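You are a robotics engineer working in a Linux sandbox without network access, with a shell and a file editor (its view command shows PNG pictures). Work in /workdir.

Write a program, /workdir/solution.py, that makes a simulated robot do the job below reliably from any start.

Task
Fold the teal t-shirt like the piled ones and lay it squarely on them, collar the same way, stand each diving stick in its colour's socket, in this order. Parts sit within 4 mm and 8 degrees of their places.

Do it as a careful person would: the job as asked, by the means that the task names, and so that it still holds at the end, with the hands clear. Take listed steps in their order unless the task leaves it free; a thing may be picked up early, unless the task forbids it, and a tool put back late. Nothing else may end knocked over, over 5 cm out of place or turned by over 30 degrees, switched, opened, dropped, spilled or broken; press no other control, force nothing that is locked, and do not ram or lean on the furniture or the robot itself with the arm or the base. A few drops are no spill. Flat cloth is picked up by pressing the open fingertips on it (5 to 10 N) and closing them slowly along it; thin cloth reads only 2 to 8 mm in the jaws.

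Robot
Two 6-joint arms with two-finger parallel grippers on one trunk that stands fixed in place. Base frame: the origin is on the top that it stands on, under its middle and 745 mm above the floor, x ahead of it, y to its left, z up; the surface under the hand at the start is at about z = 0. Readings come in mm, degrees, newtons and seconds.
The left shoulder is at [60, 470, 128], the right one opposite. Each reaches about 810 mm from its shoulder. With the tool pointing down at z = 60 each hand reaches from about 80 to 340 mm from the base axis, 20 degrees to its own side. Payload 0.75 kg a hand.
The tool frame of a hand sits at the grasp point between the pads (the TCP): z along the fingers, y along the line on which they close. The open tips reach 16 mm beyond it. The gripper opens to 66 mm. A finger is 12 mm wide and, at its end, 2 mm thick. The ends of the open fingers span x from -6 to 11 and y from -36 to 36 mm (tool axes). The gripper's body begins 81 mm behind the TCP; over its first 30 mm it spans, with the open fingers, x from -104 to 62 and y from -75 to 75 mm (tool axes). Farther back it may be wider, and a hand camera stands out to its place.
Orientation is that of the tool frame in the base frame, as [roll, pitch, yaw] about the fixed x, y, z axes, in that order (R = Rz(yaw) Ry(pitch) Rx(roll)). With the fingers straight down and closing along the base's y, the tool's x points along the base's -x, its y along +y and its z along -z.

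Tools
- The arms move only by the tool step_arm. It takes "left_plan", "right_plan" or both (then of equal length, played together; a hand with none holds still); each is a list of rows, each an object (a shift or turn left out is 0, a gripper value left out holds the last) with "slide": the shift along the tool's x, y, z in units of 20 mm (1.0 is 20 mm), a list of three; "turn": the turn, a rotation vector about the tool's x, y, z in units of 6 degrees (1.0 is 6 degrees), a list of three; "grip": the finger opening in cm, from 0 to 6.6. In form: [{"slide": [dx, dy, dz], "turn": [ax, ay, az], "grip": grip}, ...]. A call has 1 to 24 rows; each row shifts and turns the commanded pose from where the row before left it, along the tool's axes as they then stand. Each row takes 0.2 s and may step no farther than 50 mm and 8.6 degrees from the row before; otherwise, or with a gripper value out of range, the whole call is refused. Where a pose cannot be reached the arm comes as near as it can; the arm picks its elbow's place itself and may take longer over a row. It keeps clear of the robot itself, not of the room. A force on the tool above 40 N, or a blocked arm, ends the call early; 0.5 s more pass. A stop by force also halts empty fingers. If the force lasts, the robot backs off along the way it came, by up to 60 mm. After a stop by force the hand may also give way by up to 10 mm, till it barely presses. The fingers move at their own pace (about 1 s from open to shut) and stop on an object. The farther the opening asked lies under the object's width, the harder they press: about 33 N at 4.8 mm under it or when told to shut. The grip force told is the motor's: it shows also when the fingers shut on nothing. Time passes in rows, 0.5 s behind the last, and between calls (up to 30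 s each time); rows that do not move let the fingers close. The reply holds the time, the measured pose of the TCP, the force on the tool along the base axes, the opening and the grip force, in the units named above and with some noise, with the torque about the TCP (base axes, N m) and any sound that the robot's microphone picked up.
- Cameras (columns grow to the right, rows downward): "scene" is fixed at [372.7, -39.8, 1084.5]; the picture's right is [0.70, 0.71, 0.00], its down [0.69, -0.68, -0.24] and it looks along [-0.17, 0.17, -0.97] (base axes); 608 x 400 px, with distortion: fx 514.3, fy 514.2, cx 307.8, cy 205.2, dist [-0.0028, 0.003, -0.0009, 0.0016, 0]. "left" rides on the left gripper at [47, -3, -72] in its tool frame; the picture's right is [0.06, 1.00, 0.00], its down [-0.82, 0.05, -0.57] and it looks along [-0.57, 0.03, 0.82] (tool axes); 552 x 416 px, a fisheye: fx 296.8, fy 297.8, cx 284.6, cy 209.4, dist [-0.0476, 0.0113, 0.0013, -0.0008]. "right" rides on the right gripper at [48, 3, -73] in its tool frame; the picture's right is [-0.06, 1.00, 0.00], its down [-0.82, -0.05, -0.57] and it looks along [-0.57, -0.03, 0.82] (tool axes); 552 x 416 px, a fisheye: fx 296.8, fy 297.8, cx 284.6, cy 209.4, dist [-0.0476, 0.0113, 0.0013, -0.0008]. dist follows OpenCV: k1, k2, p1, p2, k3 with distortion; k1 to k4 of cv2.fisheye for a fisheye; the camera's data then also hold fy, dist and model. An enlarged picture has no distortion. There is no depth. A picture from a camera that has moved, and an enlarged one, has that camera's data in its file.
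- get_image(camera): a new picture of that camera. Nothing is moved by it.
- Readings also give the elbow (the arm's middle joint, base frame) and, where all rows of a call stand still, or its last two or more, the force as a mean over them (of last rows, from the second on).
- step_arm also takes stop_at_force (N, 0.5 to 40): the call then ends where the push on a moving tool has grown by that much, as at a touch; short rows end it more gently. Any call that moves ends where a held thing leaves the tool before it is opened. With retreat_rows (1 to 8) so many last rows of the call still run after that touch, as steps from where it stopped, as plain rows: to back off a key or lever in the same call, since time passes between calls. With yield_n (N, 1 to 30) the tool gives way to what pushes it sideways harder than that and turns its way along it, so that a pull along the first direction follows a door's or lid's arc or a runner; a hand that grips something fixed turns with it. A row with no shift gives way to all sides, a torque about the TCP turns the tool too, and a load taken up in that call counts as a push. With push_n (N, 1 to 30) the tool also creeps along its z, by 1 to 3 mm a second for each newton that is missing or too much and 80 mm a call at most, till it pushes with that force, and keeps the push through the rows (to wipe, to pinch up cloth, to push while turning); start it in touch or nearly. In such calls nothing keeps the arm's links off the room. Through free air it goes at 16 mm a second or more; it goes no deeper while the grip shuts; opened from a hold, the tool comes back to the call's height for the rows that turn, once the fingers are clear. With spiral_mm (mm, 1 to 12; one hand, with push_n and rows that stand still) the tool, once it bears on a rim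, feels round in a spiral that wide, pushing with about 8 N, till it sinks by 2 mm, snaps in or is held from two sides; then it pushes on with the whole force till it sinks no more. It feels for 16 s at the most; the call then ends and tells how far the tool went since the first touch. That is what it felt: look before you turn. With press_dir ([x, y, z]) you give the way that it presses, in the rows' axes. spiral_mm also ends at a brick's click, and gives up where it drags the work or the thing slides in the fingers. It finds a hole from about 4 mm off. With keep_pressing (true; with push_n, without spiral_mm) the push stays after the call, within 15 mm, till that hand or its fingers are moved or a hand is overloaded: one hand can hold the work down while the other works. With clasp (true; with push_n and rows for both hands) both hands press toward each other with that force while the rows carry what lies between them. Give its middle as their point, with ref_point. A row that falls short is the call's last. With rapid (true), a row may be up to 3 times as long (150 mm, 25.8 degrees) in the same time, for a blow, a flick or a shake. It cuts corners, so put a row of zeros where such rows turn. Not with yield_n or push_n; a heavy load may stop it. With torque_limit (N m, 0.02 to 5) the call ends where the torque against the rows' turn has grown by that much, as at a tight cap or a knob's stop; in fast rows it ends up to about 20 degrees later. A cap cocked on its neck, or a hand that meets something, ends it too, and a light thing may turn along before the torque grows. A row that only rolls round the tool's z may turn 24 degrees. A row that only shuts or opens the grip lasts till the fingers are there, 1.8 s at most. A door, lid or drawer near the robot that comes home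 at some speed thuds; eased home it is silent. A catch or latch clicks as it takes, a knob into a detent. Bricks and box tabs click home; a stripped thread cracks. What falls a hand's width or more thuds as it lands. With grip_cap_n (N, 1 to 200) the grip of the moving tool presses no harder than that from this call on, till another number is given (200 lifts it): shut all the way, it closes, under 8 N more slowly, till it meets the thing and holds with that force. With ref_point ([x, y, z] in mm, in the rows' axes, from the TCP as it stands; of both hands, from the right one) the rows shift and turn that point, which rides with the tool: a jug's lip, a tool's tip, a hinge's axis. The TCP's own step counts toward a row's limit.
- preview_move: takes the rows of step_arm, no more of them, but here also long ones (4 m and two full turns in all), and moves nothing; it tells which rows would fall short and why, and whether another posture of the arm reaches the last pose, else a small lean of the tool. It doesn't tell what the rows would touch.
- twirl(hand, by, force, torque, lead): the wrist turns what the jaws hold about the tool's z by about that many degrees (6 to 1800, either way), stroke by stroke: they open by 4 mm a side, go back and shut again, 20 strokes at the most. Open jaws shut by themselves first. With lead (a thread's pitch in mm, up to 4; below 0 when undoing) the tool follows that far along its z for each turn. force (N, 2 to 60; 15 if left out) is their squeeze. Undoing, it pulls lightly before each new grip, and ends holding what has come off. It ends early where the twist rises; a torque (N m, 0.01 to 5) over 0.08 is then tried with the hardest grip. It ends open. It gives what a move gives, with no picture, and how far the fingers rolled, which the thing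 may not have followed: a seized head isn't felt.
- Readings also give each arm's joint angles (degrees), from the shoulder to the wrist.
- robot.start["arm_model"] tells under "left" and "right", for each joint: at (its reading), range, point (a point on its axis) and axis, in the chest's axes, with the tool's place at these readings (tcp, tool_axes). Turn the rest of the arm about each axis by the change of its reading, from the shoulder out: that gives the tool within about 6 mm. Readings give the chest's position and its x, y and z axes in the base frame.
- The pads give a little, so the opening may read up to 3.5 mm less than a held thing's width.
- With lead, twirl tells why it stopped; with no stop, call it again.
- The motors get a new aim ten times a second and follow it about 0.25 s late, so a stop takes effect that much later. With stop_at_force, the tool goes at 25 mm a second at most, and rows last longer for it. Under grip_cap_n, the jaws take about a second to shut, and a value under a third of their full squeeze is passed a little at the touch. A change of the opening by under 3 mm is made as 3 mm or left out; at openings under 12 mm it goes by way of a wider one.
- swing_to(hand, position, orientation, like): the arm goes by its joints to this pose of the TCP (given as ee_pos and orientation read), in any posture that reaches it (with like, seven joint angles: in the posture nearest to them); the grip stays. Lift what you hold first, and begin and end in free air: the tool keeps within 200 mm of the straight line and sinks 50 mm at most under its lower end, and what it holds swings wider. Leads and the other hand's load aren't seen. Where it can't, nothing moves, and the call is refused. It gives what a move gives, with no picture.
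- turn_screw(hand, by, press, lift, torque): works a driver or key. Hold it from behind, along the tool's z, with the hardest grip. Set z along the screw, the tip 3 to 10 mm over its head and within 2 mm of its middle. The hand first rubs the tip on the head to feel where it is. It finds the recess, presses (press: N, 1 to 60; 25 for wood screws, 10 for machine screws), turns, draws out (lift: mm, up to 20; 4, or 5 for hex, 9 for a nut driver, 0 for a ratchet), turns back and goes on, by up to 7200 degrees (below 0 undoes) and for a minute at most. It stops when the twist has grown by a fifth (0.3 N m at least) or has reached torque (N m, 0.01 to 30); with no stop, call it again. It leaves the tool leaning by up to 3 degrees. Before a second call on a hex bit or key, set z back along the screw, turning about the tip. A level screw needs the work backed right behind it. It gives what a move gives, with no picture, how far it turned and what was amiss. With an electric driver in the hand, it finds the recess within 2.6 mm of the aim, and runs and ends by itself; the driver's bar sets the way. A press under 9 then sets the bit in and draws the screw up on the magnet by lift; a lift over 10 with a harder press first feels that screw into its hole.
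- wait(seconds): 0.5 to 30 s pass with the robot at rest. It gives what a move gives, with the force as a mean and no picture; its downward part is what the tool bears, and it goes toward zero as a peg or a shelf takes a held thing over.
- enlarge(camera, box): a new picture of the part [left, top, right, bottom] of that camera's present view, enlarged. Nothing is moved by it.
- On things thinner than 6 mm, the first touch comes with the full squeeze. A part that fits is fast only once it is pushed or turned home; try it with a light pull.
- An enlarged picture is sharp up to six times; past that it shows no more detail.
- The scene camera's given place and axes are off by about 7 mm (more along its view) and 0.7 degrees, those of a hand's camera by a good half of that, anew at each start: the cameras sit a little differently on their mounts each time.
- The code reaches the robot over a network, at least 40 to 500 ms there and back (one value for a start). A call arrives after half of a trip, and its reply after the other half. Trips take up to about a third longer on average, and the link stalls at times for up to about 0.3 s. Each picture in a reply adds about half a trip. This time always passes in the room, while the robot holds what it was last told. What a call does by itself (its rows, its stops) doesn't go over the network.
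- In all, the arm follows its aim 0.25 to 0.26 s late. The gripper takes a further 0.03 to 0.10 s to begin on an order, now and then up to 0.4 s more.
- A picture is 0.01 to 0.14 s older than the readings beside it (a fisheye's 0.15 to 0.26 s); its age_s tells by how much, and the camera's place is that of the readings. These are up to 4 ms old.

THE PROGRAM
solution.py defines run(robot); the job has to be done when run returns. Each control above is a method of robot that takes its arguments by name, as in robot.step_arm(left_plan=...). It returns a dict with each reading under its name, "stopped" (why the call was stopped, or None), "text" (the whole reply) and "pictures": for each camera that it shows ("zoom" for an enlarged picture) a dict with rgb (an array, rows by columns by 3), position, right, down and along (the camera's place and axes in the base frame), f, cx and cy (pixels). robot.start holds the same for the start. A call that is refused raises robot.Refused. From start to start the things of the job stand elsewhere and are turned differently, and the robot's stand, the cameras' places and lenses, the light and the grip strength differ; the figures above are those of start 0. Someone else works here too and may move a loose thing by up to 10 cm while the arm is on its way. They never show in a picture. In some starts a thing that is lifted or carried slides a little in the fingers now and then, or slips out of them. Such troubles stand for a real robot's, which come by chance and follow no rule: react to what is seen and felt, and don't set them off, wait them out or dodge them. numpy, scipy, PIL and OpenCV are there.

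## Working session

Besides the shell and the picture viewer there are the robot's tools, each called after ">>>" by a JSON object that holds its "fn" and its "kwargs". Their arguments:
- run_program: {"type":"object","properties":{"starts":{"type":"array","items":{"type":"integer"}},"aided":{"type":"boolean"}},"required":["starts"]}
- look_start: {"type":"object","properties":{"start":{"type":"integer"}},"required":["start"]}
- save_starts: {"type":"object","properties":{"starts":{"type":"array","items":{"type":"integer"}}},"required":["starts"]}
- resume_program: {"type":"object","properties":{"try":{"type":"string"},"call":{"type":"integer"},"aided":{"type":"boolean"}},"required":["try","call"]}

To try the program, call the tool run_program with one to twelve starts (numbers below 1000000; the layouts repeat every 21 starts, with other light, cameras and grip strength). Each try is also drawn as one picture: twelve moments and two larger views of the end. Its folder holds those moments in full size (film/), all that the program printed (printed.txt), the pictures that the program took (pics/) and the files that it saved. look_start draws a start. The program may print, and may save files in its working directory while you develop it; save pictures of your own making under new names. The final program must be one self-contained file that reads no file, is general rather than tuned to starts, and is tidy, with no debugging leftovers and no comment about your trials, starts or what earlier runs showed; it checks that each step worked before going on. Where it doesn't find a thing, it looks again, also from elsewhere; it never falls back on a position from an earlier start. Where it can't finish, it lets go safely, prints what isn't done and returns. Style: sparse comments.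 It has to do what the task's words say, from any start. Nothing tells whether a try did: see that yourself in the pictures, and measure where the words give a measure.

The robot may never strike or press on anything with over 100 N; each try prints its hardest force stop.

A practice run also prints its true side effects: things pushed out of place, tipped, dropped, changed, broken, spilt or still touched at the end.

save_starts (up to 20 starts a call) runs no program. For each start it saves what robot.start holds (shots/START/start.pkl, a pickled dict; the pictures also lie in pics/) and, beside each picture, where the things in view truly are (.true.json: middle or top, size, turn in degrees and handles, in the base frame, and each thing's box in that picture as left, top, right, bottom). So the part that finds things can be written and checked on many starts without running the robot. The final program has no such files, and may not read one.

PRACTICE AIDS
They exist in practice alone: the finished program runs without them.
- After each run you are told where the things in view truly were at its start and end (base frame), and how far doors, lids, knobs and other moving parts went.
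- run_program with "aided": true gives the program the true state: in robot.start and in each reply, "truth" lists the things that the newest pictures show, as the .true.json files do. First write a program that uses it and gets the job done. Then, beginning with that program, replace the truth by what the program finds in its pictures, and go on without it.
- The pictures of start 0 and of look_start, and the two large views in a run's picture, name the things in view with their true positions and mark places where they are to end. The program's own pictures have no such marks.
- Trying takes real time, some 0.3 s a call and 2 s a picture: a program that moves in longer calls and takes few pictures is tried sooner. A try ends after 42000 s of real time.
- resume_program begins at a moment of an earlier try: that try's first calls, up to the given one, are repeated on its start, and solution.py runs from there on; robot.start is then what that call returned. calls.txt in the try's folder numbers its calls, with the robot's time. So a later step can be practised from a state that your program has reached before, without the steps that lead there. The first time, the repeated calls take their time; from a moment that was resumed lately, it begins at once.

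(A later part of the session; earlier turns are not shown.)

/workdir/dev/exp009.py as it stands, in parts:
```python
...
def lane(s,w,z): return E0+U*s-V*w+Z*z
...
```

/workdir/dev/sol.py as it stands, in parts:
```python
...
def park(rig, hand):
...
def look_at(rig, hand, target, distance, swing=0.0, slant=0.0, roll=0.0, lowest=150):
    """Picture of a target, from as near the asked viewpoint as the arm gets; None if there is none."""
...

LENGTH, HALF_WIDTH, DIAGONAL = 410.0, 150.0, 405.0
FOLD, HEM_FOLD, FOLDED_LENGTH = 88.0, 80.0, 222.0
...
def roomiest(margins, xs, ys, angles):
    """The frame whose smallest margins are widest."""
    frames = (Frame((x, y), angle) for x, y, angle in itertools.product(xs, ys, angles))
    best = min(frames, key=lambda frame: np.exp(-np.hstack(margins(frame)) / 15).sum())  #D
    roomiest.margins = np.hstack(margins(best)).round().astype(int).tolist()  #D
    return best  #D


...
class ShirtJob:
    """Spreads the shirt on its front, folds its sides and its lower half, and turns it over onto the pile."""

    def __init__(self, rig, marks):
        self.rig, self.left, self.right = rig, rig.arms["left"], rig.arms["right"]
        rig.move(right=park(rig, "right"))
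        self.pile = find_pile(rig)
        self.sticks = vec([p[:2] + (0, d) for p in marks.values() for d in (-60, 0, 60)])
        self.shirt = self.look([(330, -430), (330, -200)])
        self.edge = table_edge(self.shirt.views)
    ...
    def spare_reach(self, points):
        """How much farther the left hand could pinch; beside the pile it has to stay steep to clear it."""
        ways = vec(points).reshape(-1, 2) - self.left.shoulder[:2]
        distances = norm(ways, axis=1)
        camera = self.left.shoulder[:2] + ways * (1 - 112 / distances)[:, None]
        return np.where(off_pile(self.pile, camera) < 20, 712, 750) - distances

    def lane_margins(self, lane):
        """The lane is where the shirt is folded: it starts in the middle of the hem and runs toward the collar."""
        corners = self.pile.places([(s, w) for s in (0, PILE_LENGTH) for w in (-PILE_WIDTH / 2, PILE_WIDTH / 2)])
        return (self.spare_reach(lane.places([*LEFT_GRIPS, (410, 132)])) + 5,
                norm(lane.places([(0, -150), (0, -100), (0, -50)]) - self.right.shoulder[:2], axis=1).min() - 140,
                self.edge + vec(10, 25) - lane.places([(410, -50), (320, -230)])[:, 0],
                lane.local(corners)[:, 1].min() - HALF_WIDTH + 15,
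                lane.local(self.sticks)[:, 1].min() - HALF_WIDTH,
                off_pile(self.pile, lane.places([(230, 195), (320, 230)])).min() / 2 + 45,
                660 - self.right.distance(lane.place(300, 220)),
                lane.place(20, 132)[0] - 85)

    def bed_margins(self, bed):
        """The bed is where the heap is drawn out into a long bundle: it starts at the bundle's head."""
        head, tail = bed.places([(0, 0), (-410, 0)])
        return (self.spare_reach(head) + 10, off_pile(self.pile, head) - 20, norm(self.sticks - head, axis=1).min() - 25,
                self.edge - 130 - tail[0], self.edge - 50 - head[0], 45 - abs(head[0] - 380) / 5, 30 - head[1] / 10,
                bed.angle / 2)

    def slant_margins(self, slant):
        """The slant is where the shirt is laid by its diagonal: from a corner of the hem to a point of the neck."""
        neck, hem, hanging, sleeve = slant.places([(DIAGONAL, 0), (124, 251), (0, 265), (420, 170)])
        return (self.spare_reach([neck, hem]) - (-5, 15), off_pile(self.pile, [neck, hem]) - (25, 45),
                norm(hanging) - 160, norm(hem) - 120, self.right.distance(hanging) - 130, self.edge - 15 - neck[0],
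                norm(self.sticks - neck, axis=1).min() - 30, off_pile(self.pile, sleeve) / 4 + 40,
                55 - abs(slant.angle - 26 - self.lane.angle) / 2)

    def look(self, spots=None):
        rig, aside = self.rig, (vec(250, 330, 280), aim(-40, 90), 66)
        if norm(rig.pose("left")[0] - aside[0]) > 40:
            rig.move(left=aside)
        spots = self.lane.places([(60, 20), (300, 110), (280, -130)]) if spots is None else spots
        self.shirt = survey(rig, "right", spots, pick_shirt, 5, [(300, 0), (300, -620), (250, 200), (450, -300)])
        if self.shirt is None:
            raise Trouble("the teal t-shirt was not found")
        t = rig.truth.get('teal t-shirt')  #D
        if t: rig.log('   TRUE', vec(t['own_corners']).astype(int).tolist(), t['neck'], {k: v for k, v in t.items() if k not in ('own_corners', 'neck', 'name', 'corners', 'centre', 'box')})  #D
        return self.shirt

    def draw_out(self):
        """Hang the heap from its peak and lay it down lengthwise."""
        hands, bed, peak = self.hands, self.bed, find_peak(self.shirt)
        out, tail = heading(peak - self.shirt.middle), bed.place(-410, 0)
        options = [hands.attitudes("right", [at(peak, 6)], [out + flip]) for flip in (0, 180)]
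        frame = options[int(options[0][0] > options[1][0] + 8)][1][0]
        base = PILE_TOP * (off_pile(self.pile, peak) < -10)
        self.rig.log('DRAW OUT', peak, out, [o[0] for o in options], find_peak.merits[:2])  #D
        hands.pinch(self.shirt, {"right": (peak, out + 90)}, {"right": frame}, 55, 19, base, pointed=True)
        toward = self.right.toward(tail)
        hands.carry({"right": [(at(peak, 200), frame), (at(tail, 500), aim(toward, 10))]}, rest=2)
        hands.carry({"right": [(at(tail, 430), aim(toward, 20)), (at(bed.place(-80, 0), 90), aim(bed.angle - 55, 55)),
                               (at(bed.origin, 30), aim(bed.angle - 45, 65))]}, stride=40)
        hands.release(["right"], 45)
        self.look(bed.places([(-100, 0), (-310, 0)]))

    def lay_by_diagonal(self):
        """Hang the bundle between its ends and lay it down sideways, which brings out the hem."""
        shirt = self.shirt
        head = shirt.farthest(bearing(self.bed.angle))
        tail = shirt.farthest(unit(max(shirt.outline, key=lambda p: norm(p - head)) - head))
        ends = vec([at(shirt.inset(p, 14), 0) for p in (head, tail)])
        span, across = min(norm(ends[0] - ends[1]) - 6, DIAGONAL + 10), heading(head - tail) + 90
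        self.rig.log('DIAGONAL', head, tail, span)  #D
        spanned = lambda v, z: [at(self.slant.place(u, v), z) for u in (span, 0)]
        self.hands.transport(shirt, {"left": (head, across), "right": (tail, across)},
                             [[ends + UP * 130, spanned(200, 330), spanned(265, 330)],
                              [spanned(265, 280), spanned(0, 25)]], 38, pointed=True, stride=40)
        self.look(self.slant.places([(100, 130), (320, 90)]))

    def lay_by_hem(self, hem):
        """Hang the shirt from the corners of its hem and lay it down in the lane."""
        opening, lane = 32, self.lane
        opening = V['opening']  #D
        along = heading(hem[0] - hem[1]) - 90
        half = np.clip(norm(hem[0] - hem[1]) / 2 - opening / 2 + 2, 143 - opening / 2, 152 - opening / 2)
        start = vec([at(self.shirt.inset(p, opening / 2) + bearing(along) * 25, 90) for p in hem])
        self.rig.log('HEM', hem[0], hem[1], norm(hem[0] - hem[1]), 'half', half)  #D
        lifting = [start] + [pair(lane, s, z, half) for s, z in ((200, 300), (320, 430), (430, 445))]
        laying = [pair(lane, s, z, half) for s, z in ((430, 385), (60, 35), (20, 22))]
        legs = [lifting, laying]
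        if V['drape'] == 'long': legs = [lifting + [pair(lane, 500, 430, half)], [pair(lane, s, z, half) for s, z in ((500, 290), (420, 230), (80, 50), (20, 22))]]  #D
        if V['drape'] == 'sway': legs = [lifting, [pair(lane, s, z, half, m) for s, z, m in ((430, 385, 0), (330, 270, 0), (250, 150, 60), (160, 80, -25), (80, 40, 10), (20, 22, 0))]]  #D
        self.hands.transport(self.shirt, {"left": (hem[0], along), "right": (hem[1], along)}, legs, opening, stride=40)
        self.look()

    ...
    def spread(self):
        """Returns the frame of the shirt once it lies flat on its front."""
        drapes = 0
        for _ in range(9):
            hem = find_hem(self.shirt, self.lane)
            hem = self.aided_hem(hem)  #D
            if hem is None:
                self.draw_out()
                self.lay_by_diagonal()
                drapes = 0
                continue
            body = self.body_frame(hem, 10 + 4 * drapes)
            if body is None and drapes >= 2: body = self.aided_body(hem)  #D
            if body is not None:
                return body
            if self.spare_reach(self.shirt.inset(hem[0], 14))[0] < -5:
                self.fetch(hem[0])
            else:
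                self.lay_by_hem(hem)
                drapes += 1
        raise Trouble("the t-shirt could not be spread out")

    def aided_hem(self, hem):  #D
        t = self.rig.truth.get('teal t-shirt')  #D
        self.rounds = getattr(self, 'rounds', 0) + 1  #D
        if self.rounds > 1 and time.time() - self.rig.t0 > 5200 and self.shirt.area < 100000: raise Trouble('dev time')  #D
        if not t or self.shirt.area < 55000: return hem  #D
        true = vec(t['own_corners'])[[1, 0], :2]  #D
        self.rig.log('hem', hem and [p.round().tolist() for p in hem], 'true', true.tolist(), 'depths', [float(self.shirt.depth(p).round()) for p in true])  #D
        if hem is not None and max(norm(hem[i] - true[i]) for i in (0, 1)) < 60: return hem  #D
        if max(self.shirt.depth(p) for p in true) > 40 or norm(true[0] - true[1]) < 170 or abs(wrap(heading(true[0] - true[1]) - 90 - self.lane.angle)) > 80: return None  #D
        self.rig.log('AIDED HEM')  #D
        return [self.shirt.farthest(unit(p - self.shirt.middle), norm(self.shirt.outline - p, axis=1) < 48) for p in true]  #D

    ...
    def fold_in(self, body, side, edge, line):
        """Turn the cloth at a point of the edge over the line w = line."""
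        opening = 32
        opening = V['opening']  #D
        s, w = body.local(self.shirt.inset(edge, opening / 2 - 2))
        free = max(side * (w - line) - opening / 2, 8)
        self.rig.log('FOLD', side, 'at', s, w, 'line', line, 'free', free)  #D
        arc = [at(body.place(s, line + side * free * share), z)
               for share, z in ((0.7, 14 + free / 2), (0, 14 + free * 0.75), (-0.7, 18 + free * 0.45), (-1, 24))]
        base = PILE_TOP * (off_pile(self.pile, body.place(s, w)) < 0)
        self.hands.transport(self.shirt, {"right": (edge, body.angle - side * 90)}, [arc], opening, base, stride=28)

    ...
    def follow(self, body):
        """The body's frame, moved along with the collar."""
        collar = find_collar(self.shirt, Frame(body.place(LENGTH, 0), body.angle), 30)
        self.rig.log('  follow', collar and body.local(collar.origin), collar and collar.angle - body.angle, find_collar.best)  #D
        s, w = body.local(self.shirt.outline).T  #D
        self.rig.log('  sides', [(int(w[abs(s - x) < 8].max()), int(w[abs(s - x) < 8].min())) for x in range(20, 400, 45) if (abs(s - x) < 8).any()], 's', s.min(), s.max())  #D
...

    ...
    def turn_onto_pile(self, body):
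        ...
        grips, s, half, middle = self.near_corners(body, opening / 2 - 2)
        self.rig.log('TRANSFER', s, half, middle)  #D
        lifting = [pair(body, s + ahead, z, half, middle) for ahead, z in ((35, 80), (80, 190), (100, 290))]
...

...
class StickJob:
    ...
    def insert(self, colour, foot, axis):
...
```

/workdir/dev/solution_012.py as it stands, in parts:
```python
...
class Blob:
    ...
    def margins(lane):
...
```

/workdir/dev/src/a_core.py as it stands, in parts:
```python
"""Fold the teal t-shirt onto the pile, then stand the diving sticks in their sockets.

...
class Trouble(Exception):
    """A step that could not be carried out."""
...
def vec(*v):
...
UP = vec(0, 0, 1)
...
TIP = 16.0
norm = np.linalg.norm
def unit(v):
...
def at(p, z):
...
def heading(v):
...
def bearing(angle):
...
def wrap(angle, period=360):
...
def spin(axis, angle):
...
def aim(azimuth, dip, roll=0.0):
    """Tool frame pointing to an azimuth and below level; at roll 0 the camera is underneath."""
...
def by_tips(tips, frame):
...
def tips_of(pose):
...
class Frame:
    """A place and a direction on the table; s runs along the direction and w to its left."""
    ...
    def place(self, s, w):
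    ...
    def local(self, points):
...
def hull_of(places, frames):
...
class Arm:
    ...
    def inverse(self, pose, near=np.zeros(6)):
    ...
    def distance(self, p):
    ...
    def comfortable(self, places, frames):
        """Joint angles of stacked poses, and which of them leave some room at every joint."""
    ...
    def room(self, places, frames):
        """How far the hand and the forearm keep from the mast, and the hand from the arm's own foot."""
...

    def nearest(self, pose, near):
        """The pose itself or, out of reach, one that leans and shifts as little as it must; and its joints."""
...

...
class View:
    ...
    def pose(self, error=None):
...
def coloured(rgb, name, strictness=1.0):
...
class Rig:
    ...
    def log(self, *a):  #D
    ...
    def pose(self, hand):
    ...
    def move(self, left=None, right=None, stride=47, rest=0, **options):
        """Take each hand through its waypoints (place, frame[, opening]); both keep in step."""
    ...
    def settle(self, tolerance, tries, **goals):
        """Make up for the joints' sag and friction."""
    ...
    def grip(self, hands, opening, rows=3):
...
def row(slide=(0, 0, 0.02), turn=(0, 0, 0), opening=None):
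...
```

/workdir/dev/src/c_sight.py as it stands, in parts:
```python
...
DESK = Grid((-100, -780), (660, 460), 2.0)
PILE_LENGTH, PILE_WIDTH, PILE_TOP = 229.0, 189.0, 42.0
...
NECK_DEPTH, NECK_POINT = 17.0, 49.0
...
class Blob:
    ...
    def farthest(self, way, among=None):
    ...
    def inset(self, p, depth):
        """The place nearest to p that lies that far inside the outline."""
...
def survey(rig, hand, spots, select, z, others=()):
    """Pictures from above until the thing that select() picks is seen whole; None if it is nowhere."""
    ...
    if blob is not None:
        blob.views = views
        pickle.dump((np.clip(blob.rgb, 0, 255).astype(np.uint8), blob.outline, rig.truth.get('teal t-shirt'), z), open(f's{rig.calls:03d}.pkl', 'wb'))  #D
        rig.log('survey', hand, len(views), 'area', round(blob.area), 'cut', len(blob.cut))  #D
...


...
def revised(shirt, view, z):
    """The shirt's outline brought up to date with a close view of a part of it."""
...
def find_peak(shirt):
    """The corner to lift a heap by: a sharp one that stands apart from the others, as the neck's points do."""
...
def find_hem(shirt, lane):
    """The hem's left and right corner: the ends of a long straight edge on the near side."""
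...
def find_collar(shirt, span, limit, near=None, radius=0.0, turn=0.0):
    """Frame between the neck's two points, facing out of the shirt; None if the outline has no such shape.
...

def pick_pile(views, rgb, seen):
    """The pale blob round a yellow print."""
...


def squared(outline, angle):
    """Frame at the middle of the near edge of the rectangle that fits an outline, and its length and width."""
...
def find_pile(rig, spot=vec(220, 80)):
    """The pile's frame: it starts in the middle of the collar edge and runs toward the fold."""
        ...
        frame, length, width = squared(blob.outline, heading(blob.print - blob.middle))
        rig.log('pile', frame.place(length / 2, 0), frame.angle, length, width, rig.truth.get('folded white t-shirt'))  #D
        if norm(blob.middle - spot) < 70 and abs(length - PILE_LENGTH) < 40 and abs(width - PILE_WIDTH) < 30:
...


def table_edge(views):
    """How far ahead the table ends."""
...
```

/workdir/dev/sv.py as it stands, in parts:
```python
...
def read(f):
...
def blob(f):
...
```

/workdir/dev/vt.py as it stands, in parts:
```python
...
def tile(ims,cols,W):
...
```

```bash
cd /workdir/dev; cat > src/d_cloth.py <<'EOF'


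# ---------------------------------------------------------------- handling cloth

DIPS = (-10, 5, 20, 30, 38, 44, 50, 56, 62, 70, 80, 90, 100, 110, 125, 140, 155, 170)
LEANS = vec(list(itertools.product(range(-60, 61, 15), DIPS, range(-80, 81, 20))))
LEAN_FRAMES = vec([aim(twist, dip) @ spin("x", side) for twist, dip, side in LEANS])
V = dict(trail=40, over=32, sleeve=135)  #D


class Upset(Trouble):
    """The cloth has slipped, or is not where it was seen."""


def off_pile(pile, points):
    s, w = np.moveaxis(pile.local(points), -1, 0)
    return np.maximum(np.abs(s - PILE_LENGTH / 2) - PILE_LENGTH / 2, np.abs(w) - PILE_WIDTH / 2)


class Hands:
    """Pinches cloth, carries it and lets it go. Places are those of the fingertips.

    A grip is a point of the cloth's edge and the direction along which the fingers are to close.
    """

    def __init__(self, rig, pile, refuge):
        self.rig, self.pile, self.refuge = rig, pile, refuge

    def spot(self, shirt, edge, depth):
        """Where to pinch: that far inside the edge, or farther, so as not to straddle the pile's side."""
        for more in range(0, 60, 4):
            p = shirt.inset(edge, depth + more)
            if not -14 < off_pile(self.pile, p) < 22:
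                break
        return at(p, PILE_TOP * (off_pile(self.pile, p) < 0))

    def attitudes(self, hand, path, azimuths, partner=None, last_axis=None):
        """Cost and tool frames of the smoothest clear way along a path that begins with a pinch."""
        arm, steps, total, before = self.rig.arms[hand], [], None, None
        for i, tips in enumerate(path):
            frames = spin("z", azimuths[i]) @ LEAN_FRAMES
            places = tips - frames[..., 2] * TIP
            q, ok = arm.comfortable(places, frames)
            hull = hull_of(places, frames)
            gaps = [arm.room(places, frames) - 8, (hull[..., 2] - PILE_TOP * (off_pile(self.pile, hull) < 12)).min(1)]
            if partner is not None:
                gaps.append((((tips + partner[i]) / 2 - hull) @ unit(partner[i] - tips)).min(1) + 10)
            cost = ((((LEANS - (0, 90, 0)) / (25, 45, 40 if i else 1)) ** 2).sum(1) + 200 * ~ok + 100 * (gaps[0] < 0)
                    + (np.maximum(22 - vec(gaps), 0) ** 2).sum(0) / 30 + np.maximum(42 - q[:, 2], 0) ** 2 / 40)
            if last_axis is not None and i == len(path) - 1:
                cost += 25 * ((frames[..., 2] - last_axis) ** 2).sum(1)
            keep = np.argsort(cost)[:400]
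            state = np.c_[q[keep, 3:] / 35, frames[keep].reshape(-1, 9) * 2]
            sums = total[:, None] + cdist(before, state, "sqeuclidean") if i else np.zeros((1, len(keep)))
            steps.append((frames[keep], sums.argmin(0)))
            total, before = sums.min(0) + cost[keep], state
        chosen, k = [], total.argmin()
        for frames, links in reversed(steps):
            chosen.insert(0, frames[k])
            k = links[k]
        return total.min(), chosen

    def transport(self, shirt, grips, legs, opening, depth, trail=0.0, stride=35):
        """Pinch, follow each leg's waypoints (a place for each hand), and let go.

        At the end the fingers point back along the way by trail, so that the pinched cloth unrolls ahead.
        """
        path, ends = [vec([self.spot(shirt, edge, depth) + UP * 6 for edge, _ in grips.values()])], [1]
        for leg in legs:
            for point in vec(leg).reshape(len(leg), -1, 3):
                path += list(np.linspace(path[-1], point, int(norm(point - path[-1], axis=1).max() / 70) + 2)[1:])
            ends.append(len(path))
        path = vec(path)
        line = heading((path[:, 0] - path[:, -1]).T)
        last_axis = aim(heading((path[-3] - path[-1])[0]), 90 - trail)[:, 2] if trail else None
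        poses = {}
        for k, (hand, (_, closing)) in enumerate(grips.items()):
            partner = path[:, 1 - k] if len(grips) > 1 else None
            cost, frames = min((self.attitudes(hand, path[:, k], closing + flip + line - line[0], partner, last_axis)
                                for flip in (90, -90)), key=lambda option: option[0])
            poses[hand] = [by_tips(p, frame) for p, frame in zip(path[:, k], frames)]
            self.rig.log('  plan', hand, 'cost', cost, 'dips', [round(np.degrees(np.arcsin(-f[2, 2]))) for f in frames], 'trail', trail and round(np.degrees(np.arcsin(frames[-1][:2, 2] @ unit(last_axis[:2])))))  #D
        self.pinch(shirt, grips, {h: poses[h][0][1] for h in grips}, opening, depth)
        for i, j in zip(ends, ends[1:]):
            self.carry({h: [(p + UP * 5 * (i == 1), f) for p, f in poses[h][i:j]] for h in grips},
                       stride=stride, rest=3 * (j < len(path)))
        self.rig.settle(6, 1, **{h: poses[h][-1] for h in grips})
        self.rig.log('   goal', *[path[-1, k] for k in range(len(grips))], 'off', *[self.rig.tips(h) - path[-1, k] for k, h in enumerate(grips)])  #D
        self.release(list(grips), opening * 0.75)

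    def pinch(self, shirt, grips, frames, opening, depth):
        rig, seen = self.rig, {}

        def lowered(hand, cloth):
            frame = frames[hand]
            return by_tips(self.spot(cloth, grips[hand][0], depth) + UP * (2 + 9 * abs(frame[2, 0])), frame)

        if not all(rig.arms[hand].reaches(lowered(hand, shirt)) for hand in grips):
            raise Upset("the cloth lies out of reach")
        for hand in sorted(grips, reverse=True):
            p, frame = lowered(hand, shirt)
            rig.move(**{hand: (p - frame[:, 2] * 40 + UP * 45, frame, opening)}, rest=1)
            seen[hand] = revised(shirt, rig.look(hand), shirt.height)
            rig.log('  hover', hand, 'edge off', seen[hand].depth(grips[hand][0]), 'shift', (lowered(hand, seen[hand])[0] - p)[:2])  #D
            if abs(seen[hand].depth(grips[hand][0])) > 26:
                self.withdraw(list(seen))
                raise Upset("the shirt has been moved")
        empty = list(grips)
        for _ in range(3):
            poses = {hand: lowered(hand, seen[hand]) for hand in empty}
            rig.move(**{h: [(p + UP * 25, frame, opening), (p, frame)] for h, (p, frame) in poses.items()})
            for hand, (p, _) in poses.items():
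                rig.log('   want', hand, tips_of(poses[hand]), 'at', rig.tips(hand))  #D
                self.close_on(hand, p, opening)
            empty = [hand for hand in empty if not self.holds(hand)]
            if not empty:
                return
            depth, opening = depth + 7, min(opening + 14, 60)
            rig.grip(empty, opening, 1)
            rig.move(**{hand: (rig.pose(hand)[0] + UP * 30, frames[hand]) for hand in empty})
        self.release(list(grips), opening)
        raise Upset("the fingers did not take the cloth")

    def close_on(self, hand, goal, opening):
        """Press the open fingertips on the cloth and close them along it."""
        rig = self.rig
        here, frame = rig.pose(hand)
        off = at(goal - here, 0)
        rows = [row(frame.T @ off * min(1, 15 / (norm(off) + 1e-9)))] + [row()] * (4 + int(abs(here[2] - goal[2]) / 6))
        rows += [row(((-1) ** i, 0, 0), opening=opening * i / 4) for i in (3, 2, 1, 0)]
        done = rig.step({hand: rows}, push_n=6, press_dir=(frame.T @ -UP).tolist())
        rig.state('shut', [hand])  #D
        if not done or rig.last[hand + "_grasp_force"] < 3:
            rig.grip([hand], 0, 1)
            rig.state('shut again', [hand])  #D

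    def holds(self, hand):
        return 0.9 < self.rig.width(hand) < 20

    def carry(self, poses, **options):
        done = self.rig.move(**poses, **options)
        self.rig.state('carried', poses)  #D
        if not done or not all(self.holds(hand) for hand in poses):
            self.put_down(list(poses))
            raise Upset("the shirt slipped out of the fingers")

    def put_down(self, hands):
        """Lay what still hangs from a hand on the free part of the table, with the held corner drawn out."""
        rig, holding = self.rig, [hand for hand in hands if self.holds(hand)][-1:]
        self.release([hand for hand in hands if hand not in holding], 40)
        for hand in holding:
            height, toward = rig.tips(hand)[2], rig.arms[hand].toward(self.refuge)
            if height > 150:
                rig.move(**{h: park(rig, h) for h in hands if h != hand})
                rig.move(**{hand: [by_tips(at(self.refuge + bearing(toward) * ahead, z), aim(toward, dip))
                                   for ahead, z, dip in ((60, height + 60, 25), (20, 160, 40), (-110, 60, 55))]})
            self.release([hand], 40)

    def release(self, hands, opening):
        if hands:
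            self.rig.grip(hands, opening, 1)
            self.withdraw(hands)

    def withdraw(self, hands):
        away = {}
        for hand in hands:
            p, frame = self.rig.pose(hand)
            back = p - frame[:, 2] * 25 + UP * 25
            away[hand] = [(back, frame), (at(back - frame[:, 2] * 30, max(back[2] + 40, 160)), frame, 66)]
        self.rig.move(**away)
EOF
cat > src/e_shirt.py <<'EOF'


# ---------------------------------------------------------------- folding the shirt

LENGTH, HALF_WIDTH, DIAGONAL = 410.0, 150.0, 405.0
FOLD, HEM_FOLD, FOLDED_LENGTH = 85.0, 76.0, 232.0
THIN_PINCH, THICK_PINCH, TRAIL = 26.0, 32.0, 40.0
LEFT_GRIPS = (10, 62), (192, 72), (325, 62)


def roomiest(margins, xs, ys, angles):
    """The frame whose smallest margins are widest."""
    frames = (Frame((x, y), angle) for x, y, angle in itertools.product(xs, ys, angles))
    best = min(frames, key=lambda frame: np.exp(-np.hstack(margins(frame)) / 15).sum())  #D
    roomiest.margins = np.hstack(margins(best)).round().astype(int).tolist()  #D
    return best  #D
    return min(frames, key=lambda frame: np.exp(-np.hstack(margins(frame)) / 15).sum())  #F


def both(frame, s, w, z):
    """Places for the left and the right hand; s, w and z are each one number or one for each hand."""
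    return [at(frame.place(*p[:2]), p[2]) for p in np.broadcast(s, w, z)]


class ShirtJob:
    """Spreads the shirt on its front, folds its sides and its lower half, and turns it over onto the pile."""

    def __init__(self, rig, marks):
        self.rig, self.left, self.right = rig, rig.arms["left"], rig.arms["right"]
        rig.move(right=park(rig, "right"))
        self.pile = find_pile(rig)
        self.sticks = vec([p[:2] + (0, d) for p in marks.values() for d in (-60, 0, 60)])
        self.shirt = self.look([(330, -430), (330, -200)])
        self.edge = table_edge(self.shirt.views)
        self.lane = roomiest(self.lane_margins, range(90, 240, 10), range(-440, -100, 10), range(0, 31, 3))
        rig.log('lane', self.lane.origin, self.lane.angle, 'edge', self.edge, roomiest.margins)  #D
        self.bed = roomiest(self.bed_margins, range(360, 480, 10), range(-180, -40, 10), range(70, 91, 5))
        rig.log('bed', self.bed.origin, self.bed.angle, roomiest.margins)  #D
        self.slant = roomiest(self.slant_margins, range(200, 440, 15), range(-560, -300, 15), range(40, 81, 5))
        rig.log('slant', self.slant.origin, self.slant.angle, roomiest.margins)  #D
        self.hands = Hands(rig, self.pile, self.lane.place(270, 40))
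        self.lead, self.draws = None, 0

    def spare_reach(self, points):
        """How much farther the left hand could pinch; beside the pile it has to stay steep to clear it."""
        ways = vec(points).reshape(-1, 2) - self.left.shoulder[:2]
        distances = norm(ways, axis=1)
        camera = self.left.shoulder[:2] + ways * (1 - 112 / distances)[:, None]
        return np.where(off_pile(self.pile, camera) < 20, 708, 746) - distances

    def lane_margins(self, lane):
        """The lane is where the shirt is folded: it starts in the middle of the hem and runs toward the collar."""
        corners = self.pile.places([(s, w) for s in (0, PILE_LENGTH) for w in (-PILE_WIDTH / 2, PILE_WIDTH / 2)])
        return (self.spare_reach(lane.places(LEFT_GRIPS)) + 5,
                (norm(lane.places([(5, -140), (5, -100), (5, -60)]) - self.right.shoulder[:2], axis=1).min() - 150) * 2,
                self.edge + vec(15, 30) - lane.places([(410, -50), (320, -230)])[:, 0],
                lane.local(corners)[:, 1].min() - HALF_WIDTH + 15,
                lane.local(self.sticks)[:, 1].min() - HALF_WIDTH,
                off_pile(self.pile, lane.places([(230, 195), (320, 230)])).min() / 2 + 45,
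                660 - self.right.distance(lane.place(300, 220)),
                lane.place(20, 132)[0] - 85)

    def bed_margins(self, bed):
        """The bed is where the heap is drawn out into a long bundle: it starts at the bundle's head."""
        head, tail = bed.places([(0, 0), (-410, 0)])
        return (self.spare_reach(head) + 10, off_pile(self.pile, head) - 20, norm(self.sticks - head, axis=1).min() - 25,
                self.edge - 130 - tail[0], self.edge - 50 - head[0], 45 - abs(head[0] - 380) / 5, 30 - head[1] / 10,
                bed.angle / 2)

    def slant_margins(self, slant):
        """The slant is where the shirt is laid by its diagonal: from a corner of the hem to a point of the neck."""
        neck, hem, hanging, sleeve, tail = slant.places([(DIAGONAL, 0), (124, 251), (0, 265), (420, 170), (-20, 0)])
        return (self.spare_reach([neck, hem]) - (-5, 15), off_pile(self.pile, [neck, hem]) - (25, 45),
                norm(hanging) - 160, norm(hem) - 120, self.right.distance(hanging) - 130, self.edge - 15 - neck[0],
                norm(self.sticks - neck, axis=1).min() - 30, off_pile(self.pile, sleeve) / 4 + 40,
                55 - abs(slant.angle - 26 - self.lane.angle) / 2, self.right.distance(tail) - 155)

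    def look(self, spots=None):
        rig, aside = self.rig, (vec(250, 330, 280), aim(-40, 90), 66)
        if norm(rig.pose("left")[0] - aside[0]) > 40:
            rig.move(left=aside)
        spots = self.lane.places([(60, 20), (300, 110), (280, -130)]) if spots is None else spots
        self.shirt = survey(rig, "right", spots, pick_shirt, 5, [(300, 0), (300, -620), (250, 200), (450, -300)])
        if self.shirt is None:
            raise Trouble("the teal t-shirt was not found")
        t = rig.truth.get('teal t-shirt')  #D
        if t: rig.log('   TRUE', vec(t['own_corners']).astype(int).tolist(), t['neck'], {k: v for k, v in t.items() if k not in ('own_corners', 'neck', 'name', 'corners', 'centre', 'box')})  #D
        return self.look_at_pile() if off_pile(self.pile, self.shirt.middle) < 0 else self.shirt

    def look_at_pile(self):
        self.rig.move(right=park(self.rig, "right"))
        spot = self.pile.place(PILE_LENGTH / 2, 0)
        self.shirt = survey(self.rig, "left", [spot], pick_shirt, PILE_TOP + 14) or self.shirt
        self.rig.move(left=(vec(250, 330, 280), aim(-40, 90), 66))
        return self.shirt

    def corners_toward(self, frame, way):
        """The shirt's left and right corner at its near (-1) or far (1) end."""
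        return [self.shirt.farthest(vec(way, side) @ frame.axes) for side in (1, -1)]

    def neck_point(self, collar):
        """The point of the neck from which the shirt comes to lie on its front."""
        self.draws = 0
        return collar.place(0, -NECK_POINT if face_up(self.shirt) else NECK_POINT)

    def draw_out(self):
        """Hang the shirt from a corner and lay it down lengthwise."""
        hands, shirt, bed = self.hands, self.shirt, self.bed
        collar = find_collar(shirt, 110, 2.7)
        lead, self.lead = self.lead if collar is None else self.neck_point(collar), None
        if lead is not None and abs(shirt.depth(lead)) < 35:
            peak = shirt.farthest(unit(lead - shirt.middle), norm(shirt.outline - lead, axis=1) < 45)
        else:
            peak = find_peak(shirt)
        out, tail = heading(peak - shirt.middle), bed.place(-410, 0)
        options = [hands.attitudes("right", [hands.spot(shirt, peak, 19) + UP * 6], [out + flip]) for flip in (0, 180)]
        frame = options[int(options[0][0] > options[1][0] + 8)][1][0]
        self.rig.log('DRAW OUT', peak, out, 'lead', lead, 'collar', find_collar.best, [round(o[0]) for o in options])  #D
        hands.pinch(shirt, {"right": (peak, out + 90)}, {"right": frame}, 55, 19)
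        toward = self.right.toward(tail)
        hands.carry({"right": [(at(peak, 200), frame), (at(tail, 500), aim(toward, 10))]}, rest=2)
        hands.carry({"right": [(at(tail, 430), aim(toward, 20)), (at(bed.place(-80, 0), 90), aim(bed.angle - 55, 55)),
                               (at(bed.origin, 30), aim(bed.angle - 45, 65))]}, stride=40)
        hands.release(["right"], 45)
        self.draws, self.lead = self.draws + 1, bed.place(20, 0)
        self.look(bed.places([(-100, 0), (-310, 0)]))

    def lay_by_diagonal(self):
        """Hang the bundle between its ends and lay it down sideways, which brings out the hem."""
        shirt = self.shirt
        head = shirt.farthest(bearing(self.bed.angle))
        tail = shirt.farthest(unit(max(shirt.outline, key=lambda p: norm(p - head)) - head))
        ends = vec([self.hands.spot(shirt, p, 14) for p in (head, tail)])
        span, across = min(norm(ends[0] - ends[1]) - 6, DIAGONAL + 10), heading(head - tail) + 90
        self.rig.log('DIAGONAL', head, tail, span)  #D
        spanned = lambda w, z: both(self.slant, (span, 0), w, z)
        self.hands.transport(shirt, {"left": (head, across), "right": (tail, across)},
                             [[ends + UP * 130, spanned(200, 330), spanned(265, 330)],
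                              [spanned(265, 280), spanned(0, 25)]], 38, 14, stride=40)
        # Should the hem not show, the same end gets a second chance; after that the ends take turns.
        self.lead = self.slant.place(span + 15 if self.draws == 1 else -15, 0)
        self.look(self.slant.places([(100, 130), (320, 90)]))

    def lay_by_hem(self, hem):
        """Hang the shirt from the corners of its hem and lay it down in the lane."""
        along, depth = heading(hem[0] - hem[1]) - 90, THIN_PINCH / 2 - 2
        half = np.clip(norm(hem[0] - hem[1]) / 2 - depth, 128, 139)
        start = vec([at(self.shirt.inset(p, depth) + bearing(along) * 25, 90) for p in hem])
        self.rig.log('HEM', hem[0], hem[1], norm(hem[0] - hem[1]), 'half', half)  #D
        lifting, laying = ([both(self.lane, s, (half, -half), z) for s, z in leg] for leg in (
            ((200, 300), (320, 430), (430, 445), (500, 430)), ((500, 290), (420, 230), (80, 50), (18, 22))))
        self.hands.transport(self.shirt, {"left": (hem[0], along), "right": (hem[1], along)},
                             [[start] + lifting, laying], THIN_PINCH, depth, stride=40)
        self.lead = None
        self.look()

    def fetch(self, hand, corner, to):
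        """Draw a corner to where the hand that is to take it can get at it."""
        self.rig.log('FETCH', corner, to)  #D
        self.hands.transport(self.shirt, {hand: (corner, heading(to - corner) + 90)},
                             [[at(corner, 30), at(to, 28), at(to, 20)]], 36, 14)
        self.look()

    def flat_frame(self, hem, skew):
        """The frame of a shirt that lies spread out, with the neck's points at s = LENGTH; else None."""
        middle, square = (hem[0] + hem[1]) / 2, heading(hem[0] - hem[1]) - 90
        collar = find_collar(self.shirt, 150, 4.6, Frame(middle + bearing(square) * (LENGTH + 5), square), 75, 18)
        self.rig.log('collar', collar and (collar.origin, collar.angle, norm(collar.origin - middle), heading(collar.origin - middle)), find_collar.best, 'square', square, 'area', self.shirt.area)  #D
        if collar is None or self.shirt.area < 112000 or norm(collar.origin - middle) < LENGTH - 30:
            return None
        axis = heading(collar.origin - middle)
        if (max(abs(wrap(a - axis)) for a in (square, collar.angle)) > skew
                or abs(Frame(middle, axis).local(self.shirt.middle)[1]) > 26):
            return None
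        angle = axis + wrap(collar.angle - axis) / 3
        return Frame(collar.origin - bearing(angle) * LENGTH, angle)

    def within_reach(self, body):
        return self.spare_reach(body.places(LEFT_GRIPS)).min() > min(self.spare_reach(self.lane.places(LEFT_GRIPS)).min(), 0) - 15

    def spread(self):
        """Returns the frame of the shirt once it lies flat on its front."""
        drapes = 0
        for _ in range(16):
            hem = find_hem(self.shirt, self.lane)
            if drapes and self.shirt.area > 112000:
                hem = self.corners_toward(self.lane, -1)
            body = hem and self.flat_frame(hem, 11 + 3 * drapes)
            if body: self.rig.log('  body', body.origin, body.angle, 'reach', self.spare_reach(body.places(LEFT_GRIPS)), 'face up', face_up(self.shirt))  #D
            if body and face_up(self.shirt):
                hem, self.lead = None, self.neck_point(Frame(body.place(LENGTH, 0), body.angle))
            elif body and self.within_reach(body):
                return body
            self.check_time(100000)  #D
            try:
                if hem is None or drapes >= 3:
                    drapes = 0
                    self.draw_out()
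                    self.lay_by_diagonal()
                elif self.spare_reach(hem[0])[0] < -15:
                    self.fetch("right", hem[0], hem[0] + unit(self.left.shoulder[:2] - hem[0]) * (40 - self.spare_reach(hem[0])))
                else:
                    drapes += 1
                    self.lay_by_hem(hem)
            except Upset as upset:  #D
                self.rig.log('UPSET', upset)  #D
            except Upset:  #F
                self.look()
        raise Trouble("the t-shirt could not be spread out")

    def check_time(self, area=np.inf):  #D
        if time.time() - self.rig.t0 > 5400 and self.shirt.area < area: raise Trouble('dev time')  #D

    def follow(self, body, radius=30, turn=18):
        """The body's frame, moved along with the collar."""
        collar = find_collar(self.shirt, 75, 3.6, Frame(body.place(LENGTH, 0), body.angle), radius, turn)
        self.rig.log('  follow', collar and body.local(collar.origin), collar and collar.angle - body.angle, find_collar.best)  #D
        s, w = body.local(self.shirt.outline).T  #D
        self.rig.log('  sides', [(int(w[abs(s - x) < 8].max()), int(w[abs(s - x) < 8].min())) for x in range(20, 400, 45) if (abs(s - x) < 8).any()], 's', s.min(), s.max())  #D
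        if collar is None:
            return body
        angle = collar.angle if abs(wrap(collar.angle - body.angle)) > 18 else body.angle
        return Frame(collar.origin - bearing(angle) * LENGTH, angle)

    def persist(self, step, body):
        """Carry out a step of the folding; it is tried again where the shirt has merely moved or been missed."""
        for _ in range(3):
            area, middle = self.shirt.area, self.shirt.middle
            try:
                return step(body)
            except Upset as upset:  #D
                self.rig.log('UPSET', upset)  #D
            except Upset:  #F
                shift = self.look().middle - middle
                body = self.follow(Frame(body.origin + shift * (norm(shift) > 30), body.angle), 50, 40)
                if abs(self.shirt.area / area - 1) > 0.22:
                    break
        self.lead = self.neck_point(Frame(body.place(LENGTH, 0), body.angle))
        raise Upset("the folding came undone")

    def fold_in(self, body, side, edge, line):
        """Turn the cloth at a point of the edge over the line w = line."""
        depth = THIN_PINCH / 2 - 2
        s, w = body.local(self.hands.spot(self.shirt, edge, depth))
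        free = max(side * (w - line) - THIN_PINCH / 2, 8)
        self.rig.log('FOLD', side, 'at', s, w, 'line', line, 'free', free)  #D
        arc = [at(body.place(max(s, 18), line + side * free * share), z)
               for share, z in ((0.7, 14 + free / 2), (0, 14 + free * 0.75), (-0.7, 18 + free * 0.45), (-1, 24))]
        self.hands.transport(self.shirt, {"right": (edge, body.angle - side * 90)}, [arc], THIN_PINCH, depth, V['trail'], 28)  #D
        self.hands.transport(self.shirt, {"right": (edge, body.angle - side * 90)}, [arc], THIN_PINCH, depth, TRAIL, 28)  #F

    def fold_flaps(self, body, edges, lines):
        folds = [fold for fold in zip((1, -1), edges, lines) if fold[0] * (body.local(fold[1])[1] - fold[2]) > 26]
        for fold in folds:
            self.fold_in(body, *fold)
        if folds:
            self.look(body.places([(80, 0), (310, 0)]))
            body = self.follow(body)
        return body

    def fold_hem_corners(self, body):
        s, w = body.local(self.shirt.outline).T
        middle = np.clip((w[s < s.min() + 70].max() + w[s < s.min() + 70].min()) / 2, -12, 12)
        return self.fold_flaps(body, self.corners_toward(body, -1), (middle + HEM_FOLD, middle - HEM_FOLD))

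    def fold_sleeves(self, body):
        s = body.local(self.shirt.outline)[:, 0]
        among = np.abs(s - LENGTH + 135) < 22
        among = np.abs(s - LENGTH + V['sleeve']) < 22  #D
        return self.fold_flaps(body, [self.shirt.farthest(side * body.axes[1], among) for side in (1, -1)], (FOLD, -FOLD))

    def tuck_in(self, body):
        return self.fold_flaps(body, [self.shirt.farthest(side * body.axes[1]) for side in (1, -1)], (FOLD, -FOLD))

    def end_grips(self, frame, way, depth):
        """Grips at the corners of an end of the shirt, and the s and w of the pinches."""
        edges = self.corners_toward(frame, way)
        s, w = frame.local([self.hands.spot(self.shirt, edge, depth) for edge in edges]).T
        if w[0] - w[1] < 90 or abs(s[0] - s[1]) > 60:
            raise Upset("the shirt's end is not square")
        return {hand: (edge, frame.angle) for hand, edge in zip(("left", "right"), edges)}, s, w

    def fold_half(self, body):
        depth = THIN_PINCH / 2
        grips, s, w = self.end_grips(body, -1, depth)
        root = s + THIN_PINCH / 2
        run = 2 * (LENGTH - FOLDED_LENGTH - 6 - root)
        self.rig.log('HALF', s, w, 'to', root + run)  #D
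        arc = [both(body, root + run * f, w - w.mean() * f, 20 + run.mean() * z)
               for f, z in ((0.08, 0.15), (0.28, 0.34), (0.5, 0.41), (0.72, 0.34), (0.92, 0.16), (1, 0.04))]
        self.hands.transport(self.shirt, grips, [arc], THIN_PINCH + 4, depth, V['trail'])  #D
        self.hands.transport(self.shirt, grips, [arc], THIN_PINCH + 4, depth, TRAIL)  #F
        self.look([body.place(300, 0)])
        return self.follow(body)

    def lay_on_pile(self, angle, way, bias=(0, 0)):
        """Hang the folded shirt from its fold, which is its near (-1) or far (1) end, and lay it on the pile."""
        frame, _, width = squared(self.shirt.outline, angle)
        s = frame.local(self.shirt.outline)[:, 0]
        THICK_PINCH = V['over']  #D
        length, neck, depth = np.ptp(s), s.max() if way < 0 else s.min(), THICK_PINCH / 2
        self.rig.log('TRANSFER', 'size', length, width, 'angle', frame.angle - angle, 'bias', vec(bias))  #D
        if abs(length - PILE_LENGTH) > 45 or abs(width - PILE_WIDTH) > 45:
            raise Upset("the folded shirt is out of shape")
        grips, s, w = self.end_grips(frame, way, depth)
        free = np.abs(s - neck) - THICK_PINCH / 2
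        onto = Frame(self.pile.place((PILE_LENGTH - length) / 2 + bias[0], bias[1]), self.pile.angle)
        self.rig.log('  grips', s, w, 'free', free)  #D
        lifting = [both(frame, s - way * ahead, w, self.shirt.height + z) for ahead, z in ((35, 70), (80, 170))]
        lifting += [both(onto, ahead, w, PILE_TOP + free + 45) for ahead in ((100, 30, 0) if way > 0 else (30, 0))]
        if way < 0:
            lifting.insert(2, both(frame, s + 100, w, PILE_TOP + free + 45))
        laying = [both(onto, free * f, w, PILE_TOP + free * z) for f, z in ((0.02, 1.0), (0.22, 0.8), (0.52, 0.54), (0.8, 0.3))]
        laying.append(both(onto, free - 8, w, PILE_TOP + 24))
        self.hands.transport(self.shirt, grips, [lifting, laying], THICK_PINCH, depth, V['trail'], 30)  #D
        self.hands.transport(self.shirt, grips, [lifting, laying], THICK_PINCH, depth, TRAIL, 30)  #F
        self.look_at_pile()

    def turn_onto_pile(self, body):
        rig = self.rig
        rig.move(right=park(rig, "right"))
        self.pile = self.hands.pile = find_pile(rig, self.pile.place(PILE_LENGTH / 2, 0))
        rig.move(left=(vec(250, 330, 280), aim(-40, 90), 66))
        self.lay_on_pile(body.angle, -1)

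    def judge(self):
        """Whether the shirt on the pile is well folded, whether it lies squarely, and how far its middle is off."""
        shirt, size = self.shirt, vec(PILE_LENGTH, PILE_WIDTH)
        frame = squared(shirt.outline, self.pile.angle)[0]
        own, placed = frame.local(shirt.outline), self.pile.local(shirt.outline) - (PILE_LENGTH / 2, 0)
        overhang = np.r_[placed.max(0), -placed.min(0)] - np.tile(size / 2, 2)
        collar = find_collar(shirt, 75, 4.0, Frame(frame.origin, frame.angle + 180), 45, 20)
        self.rig.log('RESULT', 'size', np.ptp(own, axis=0), 'overhang far,left,near,right', overhang, 'angle', frame.angle - self.pile.angle, 'collar', collar and frame.local(collar.origin), find_collar.best, 'face', face_up(shirt))  #D
        self.rig.log('   TRUE', self.rig.truth.get('teal t-shirt'), self.rig.truth.get('folded white t-shirt'))  #D
        for swing, slant in ((-50, 55), (0, 62)): look_at(self.rig, 'left', at(self.pile.place(115, 0), 55), 270, swing, slant, lowest=110); self.rig.log('oblique')  #D
        self.rig.move(left=(vec(250, 330, 280), aim(-40, 90), 66))  #D
        neat = (face_up(shirt) and (np.abs(np.ptp(own, axis=0) - size) < 27).all()
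                and collar is not None and abs(frame.local(collar.origin)[1]) < 22)
        square = overhang.max() < 15 and overhang.min() > -20 and abs(wrap(frame.angle - self.pile.angle)) < 6
        return neat, square, (placed.max(0) + placed.min(0)) / 2

    def square_up(self):
        """Lay the shirt on the pile anew until it lies squarely; tells whether it is done."""
        bias = vec(0, 0)
        for tries_left in (2, 1, 0):
            neat, square, off = self.judge()
            if not neat or square or not tries_left:
                return neat and square
            if time.time() - self.rig.t0 > 6000: raise Trouble('dev time')  #D
            bias = np.clip(bias - 0.7 * off, -25, 25)
            self.lay_on_pile(self.pile.angle, 1, bias)

    def run(self):
        for _ in range(3):
            try:
                body = self.spread()
                for step in (self.fold_hem_corners, self.fold_sleeves, self.tuck_in, self.fold_half, self.turn_onto_pile):
                    body = self.persist(step, body)
                if self.square_up():
                    return
                self.lead = self.neck_point(Frame(self.pile.origin, self.pile.angle + 180))
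            except Upset as upset:  #D
                self.rig.log('UPSET', upset)  #D
            except Upset:  #F
                self.look()
            if time.time() - self.rig.t0 > 3500: raise Trouble('dev time')  #D
        raise Trouble("the t-shirt does not lie neatly on the pile")
EOF
python - <<'EOF'
p='src/a_core.py'; s=open(p).read()
s=s.replace('''    def nearest(self''','''    def reaches(self, pose):
        out = at(bearing(self.toward(pose[0])), 0)
        return self.inverse((pose[0] - out * 10, pose[1])) is not None and self.room(pose[0] + out * 10, pose[1]) > 0

    def nearest(self''')
open(p,'w').write(s)
p='src/c_sight.py'; s=open(p).read()
s=s.replace("        blob.views = views\n","        blob.views, blob.height = views, z\n")
s=s.replace('''def pick_pile(''','''def face_up(shirt):
    return (coloured(shirt.rgb, "yellow") & (shirt.depths > 12)).sum() * DESK.step ** 2 > 1500


def pick_pile(''')
open(p,'w').write(s)
EOF
grep -n "height" src/c_sight.py; cat fake2.py | head -80
```

```text
86:        blob.views, blob.height = views, z
"""kinematic dry run with a crude renderer (sticks, sockets, pile, optional cloth polygon)"""
import sys,os,pickle,json,importlib; sys.path.insert(0,'/workdir/dev')
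import sol; from sol import *
from scipy.spatial.transform import Rotation as Rot
SOCK={'purple':(-50,-25),'green':(-50,25),'pink':(0,-25),'yellow':(0,25),'blue':(50,-25),'red':(50,25)}
RGB={'pink':(200,100,145),'red':(150,35,30),'yellow':(200,160,30),'green':(50,115,60),'blue':(45,70,140),'purple':(95,55,135),'teal':(45,100,110)}
class Fake:
    class Refused(Exception): pass
    def __init__(s,k):
        s.start=pickle.load(open(f'/workdir/shots/{k%21}/start.pkl','rb')); s.c=dict(s.start); s.arms={h:Arm(h,s.start) for h in('left','right')}
        s.T={t['name']:t for c in('scene','left','right') for t in json.load(open(f'/workdir/shots/{k%21}/pics/000_{c}.true.json'))['things']}
        s.start['truth']=list(s.T.values()); s.cloth=None; s.rel={}; s.held=0
        for h in s.arms:
            p=s.start['pictures'][h]; P,R=s.pose(h); s.rel[h]=(R.T@(vec(p['position'])-P),R.T@np.column_stack([p[k] for k in('right','down','along')]))
    def pose(s,h): return vec(s.c[h+'_ee_pos']),Rot.from_euler('xyz',s.c[h+'_orientation'],degrees=True).as_matrix()
    def step_arm(s,**k):
        c=s.c=dict(s.c); c['stopped']=None
        for h,arm in s.arms.items():
            rows=k.get(h+'_plan')
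            if not rows: continue
            assert len(rows)<=24
            p,R=s.pose(h); q=np.delete(c[h+'_joint angles'],2); m=3 if k.get('rapid') else 1
            for r in rows:
                d=vec(r.get('slide',[0,0,0]))*20; w=vec(r.get('turn',[0,0,0]))*6
                assert norm(d)<=50*m and norm(w)<=8.6*m,(d,w)
                p=p+R@d; R=R@turned(w); e=arm.inverse((p,R),q)
                if e is None: print('  no ik',h,p.round())
                else:
                    if np.abs(e-q).max()>45: print('  jump',h,q.round(),e.round())
                    q=e
                low=min((p+R@vec(x,y,z))[2] for x,y,z in[(-104,75,-81),(-104,-75,-81),(62,75,-81),(62,-75,-81),(0,0,16)])
                if low<-1: print('  low',h,p.round(),round(low))
                if 'grip' in r and r['grip']>1 and c[h+'_width']<4 and (h=='right'): s.releases=getattr(s,'releases',0)+1
                if 'grip' in r: c[h+'_width']=max(3 if s.cloth is not None else 16,r['grip']*10)
            if 'push_n' in k: p=p-UP*(42 if 'spiral_mm' in k else max(0,min(40,(p+R[:,2]*16)[2]-3)))
            c[h+'_ee_pos']=p.tolist(); c[h+'_orientation']=Rot.from_matrix(R).as_euler('xyz',degrees=True).tolist(); c[h+'_joint angles']=np.insert(q,2,0).tolist(); n=len(rows)
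        (p0,R0),(p1,R1)=s.pose('left'),s.pose('right'); box=vec([(x,y,z) for x in(-104,-20,62) for y in(-75,0,75) for z in(-81,-111)]+[(0,0,16)])
        gap=clearance((p0,R0),p1+box@R1.T,20)
        if gap<15: print('  hands near',round(gap),p0.round(),p1.round())
        c['text']=''; c['t']=round(c['t']+.7+.2*n,1); return c
    def wait(s,seconds): return s.c
    def get_image(s,camera):
        p=dict(s.start['pictures'][camera]); P,R=s.pose(camera); p['position']=P+R@s.rel[camera][0]; F=R@s.rel[camera][1]
        for i,k in enumerate(('right','down','along')): p[k]=F[:,i]
        im=np.zeros((416,552,3),np.uint8); im[:]=(155,125,90); p['rgb']=im; v=View(p,s.arms[camera],np.zeros(6),(P,R)); a=np.radians(np.arange(0,360,30))
        def solid(X,col,hull=True):
            u=v.pixels(X,v.given); u=cv2.convexHull(u.astype(np.float32)) if hull else u; cv2.fillPoly(im,[(u*16).astype(np.int32)],col,cv2.LINE_AA,4)
        dense=lambda Q:np.vstack([np.linspace(x,y,8) for x,y in zip(Q,np.roll(Q,-1,0))])
        solid(dense(vec([[565,-900,0],[565,900,0],[1500,900,0],[1500,-900,0]])),(250,225,200),False)
        t=s.T['folded white t-shirt']; u=at(bearing(t['yaw']-90),0); n=vec(-u[1],u[0],0); C=at(t['centre'],42)
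        solid(dense(vec([C+u*x+n*y for x,y in[(-90,-94),(-114,-45),(-100,0),(-114,45),(-90,94),(114,94),(114,-94)]])),(160,158,155),False); solid([C+u*45+vec(np.cos(x),np.sin(x),0)*42 for x in a],(190,148,55))
        if s.cloth is not None: solid(dense(vec([at(x,4) for x in s.cloth(s)])),RGB['teal'],False)
        S=vec(s.T['diving stick stand']['centre'])
        for c in SOCK:
            C=vec(s.T[c+' diving stick']['centre']); solid(np.vstack([C+[0,e,0]+np.outer(np.cos(a),[9,0,0])+np.outer(np.sin(a),[0,0,8]) for e in(-60,60)]),RGB[c])
            ring=lambda r,z:np.column_stack([S[0]+SOCK[c][0]+r*np.cos(a),S[1]+SOCK[c][1]+r*np.sin(a),0*a+z])
            solid(np.vstack([ring(15,8),ring(15,36)]),RGB[c]); solid(ring(10,36),(15,15,15))
        return {'pictures':{camera:p},'truth':s.start['truth']}
if __name__=='__main__':
    for k in map(int,sys.argv[1:]):
        d=f'/tmp/fake_start{k}'; os.system(f'rm -rf {d}'); os.makedirs(d); os.chdir(d); f=Fake(k)
        if hasattr(sol,'FAKE_CLOTH'): f.cloth=sol.FAKE_CLOTH
        try: sol.run(f); print(k,'ok',f.c['t'])
        except Exception as e:
            import traceback; print(k,'FAIL',[(x.name,x.lineno) for x in traceback.extract_tb(e.__traceback__)][1:],repr(e))
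```

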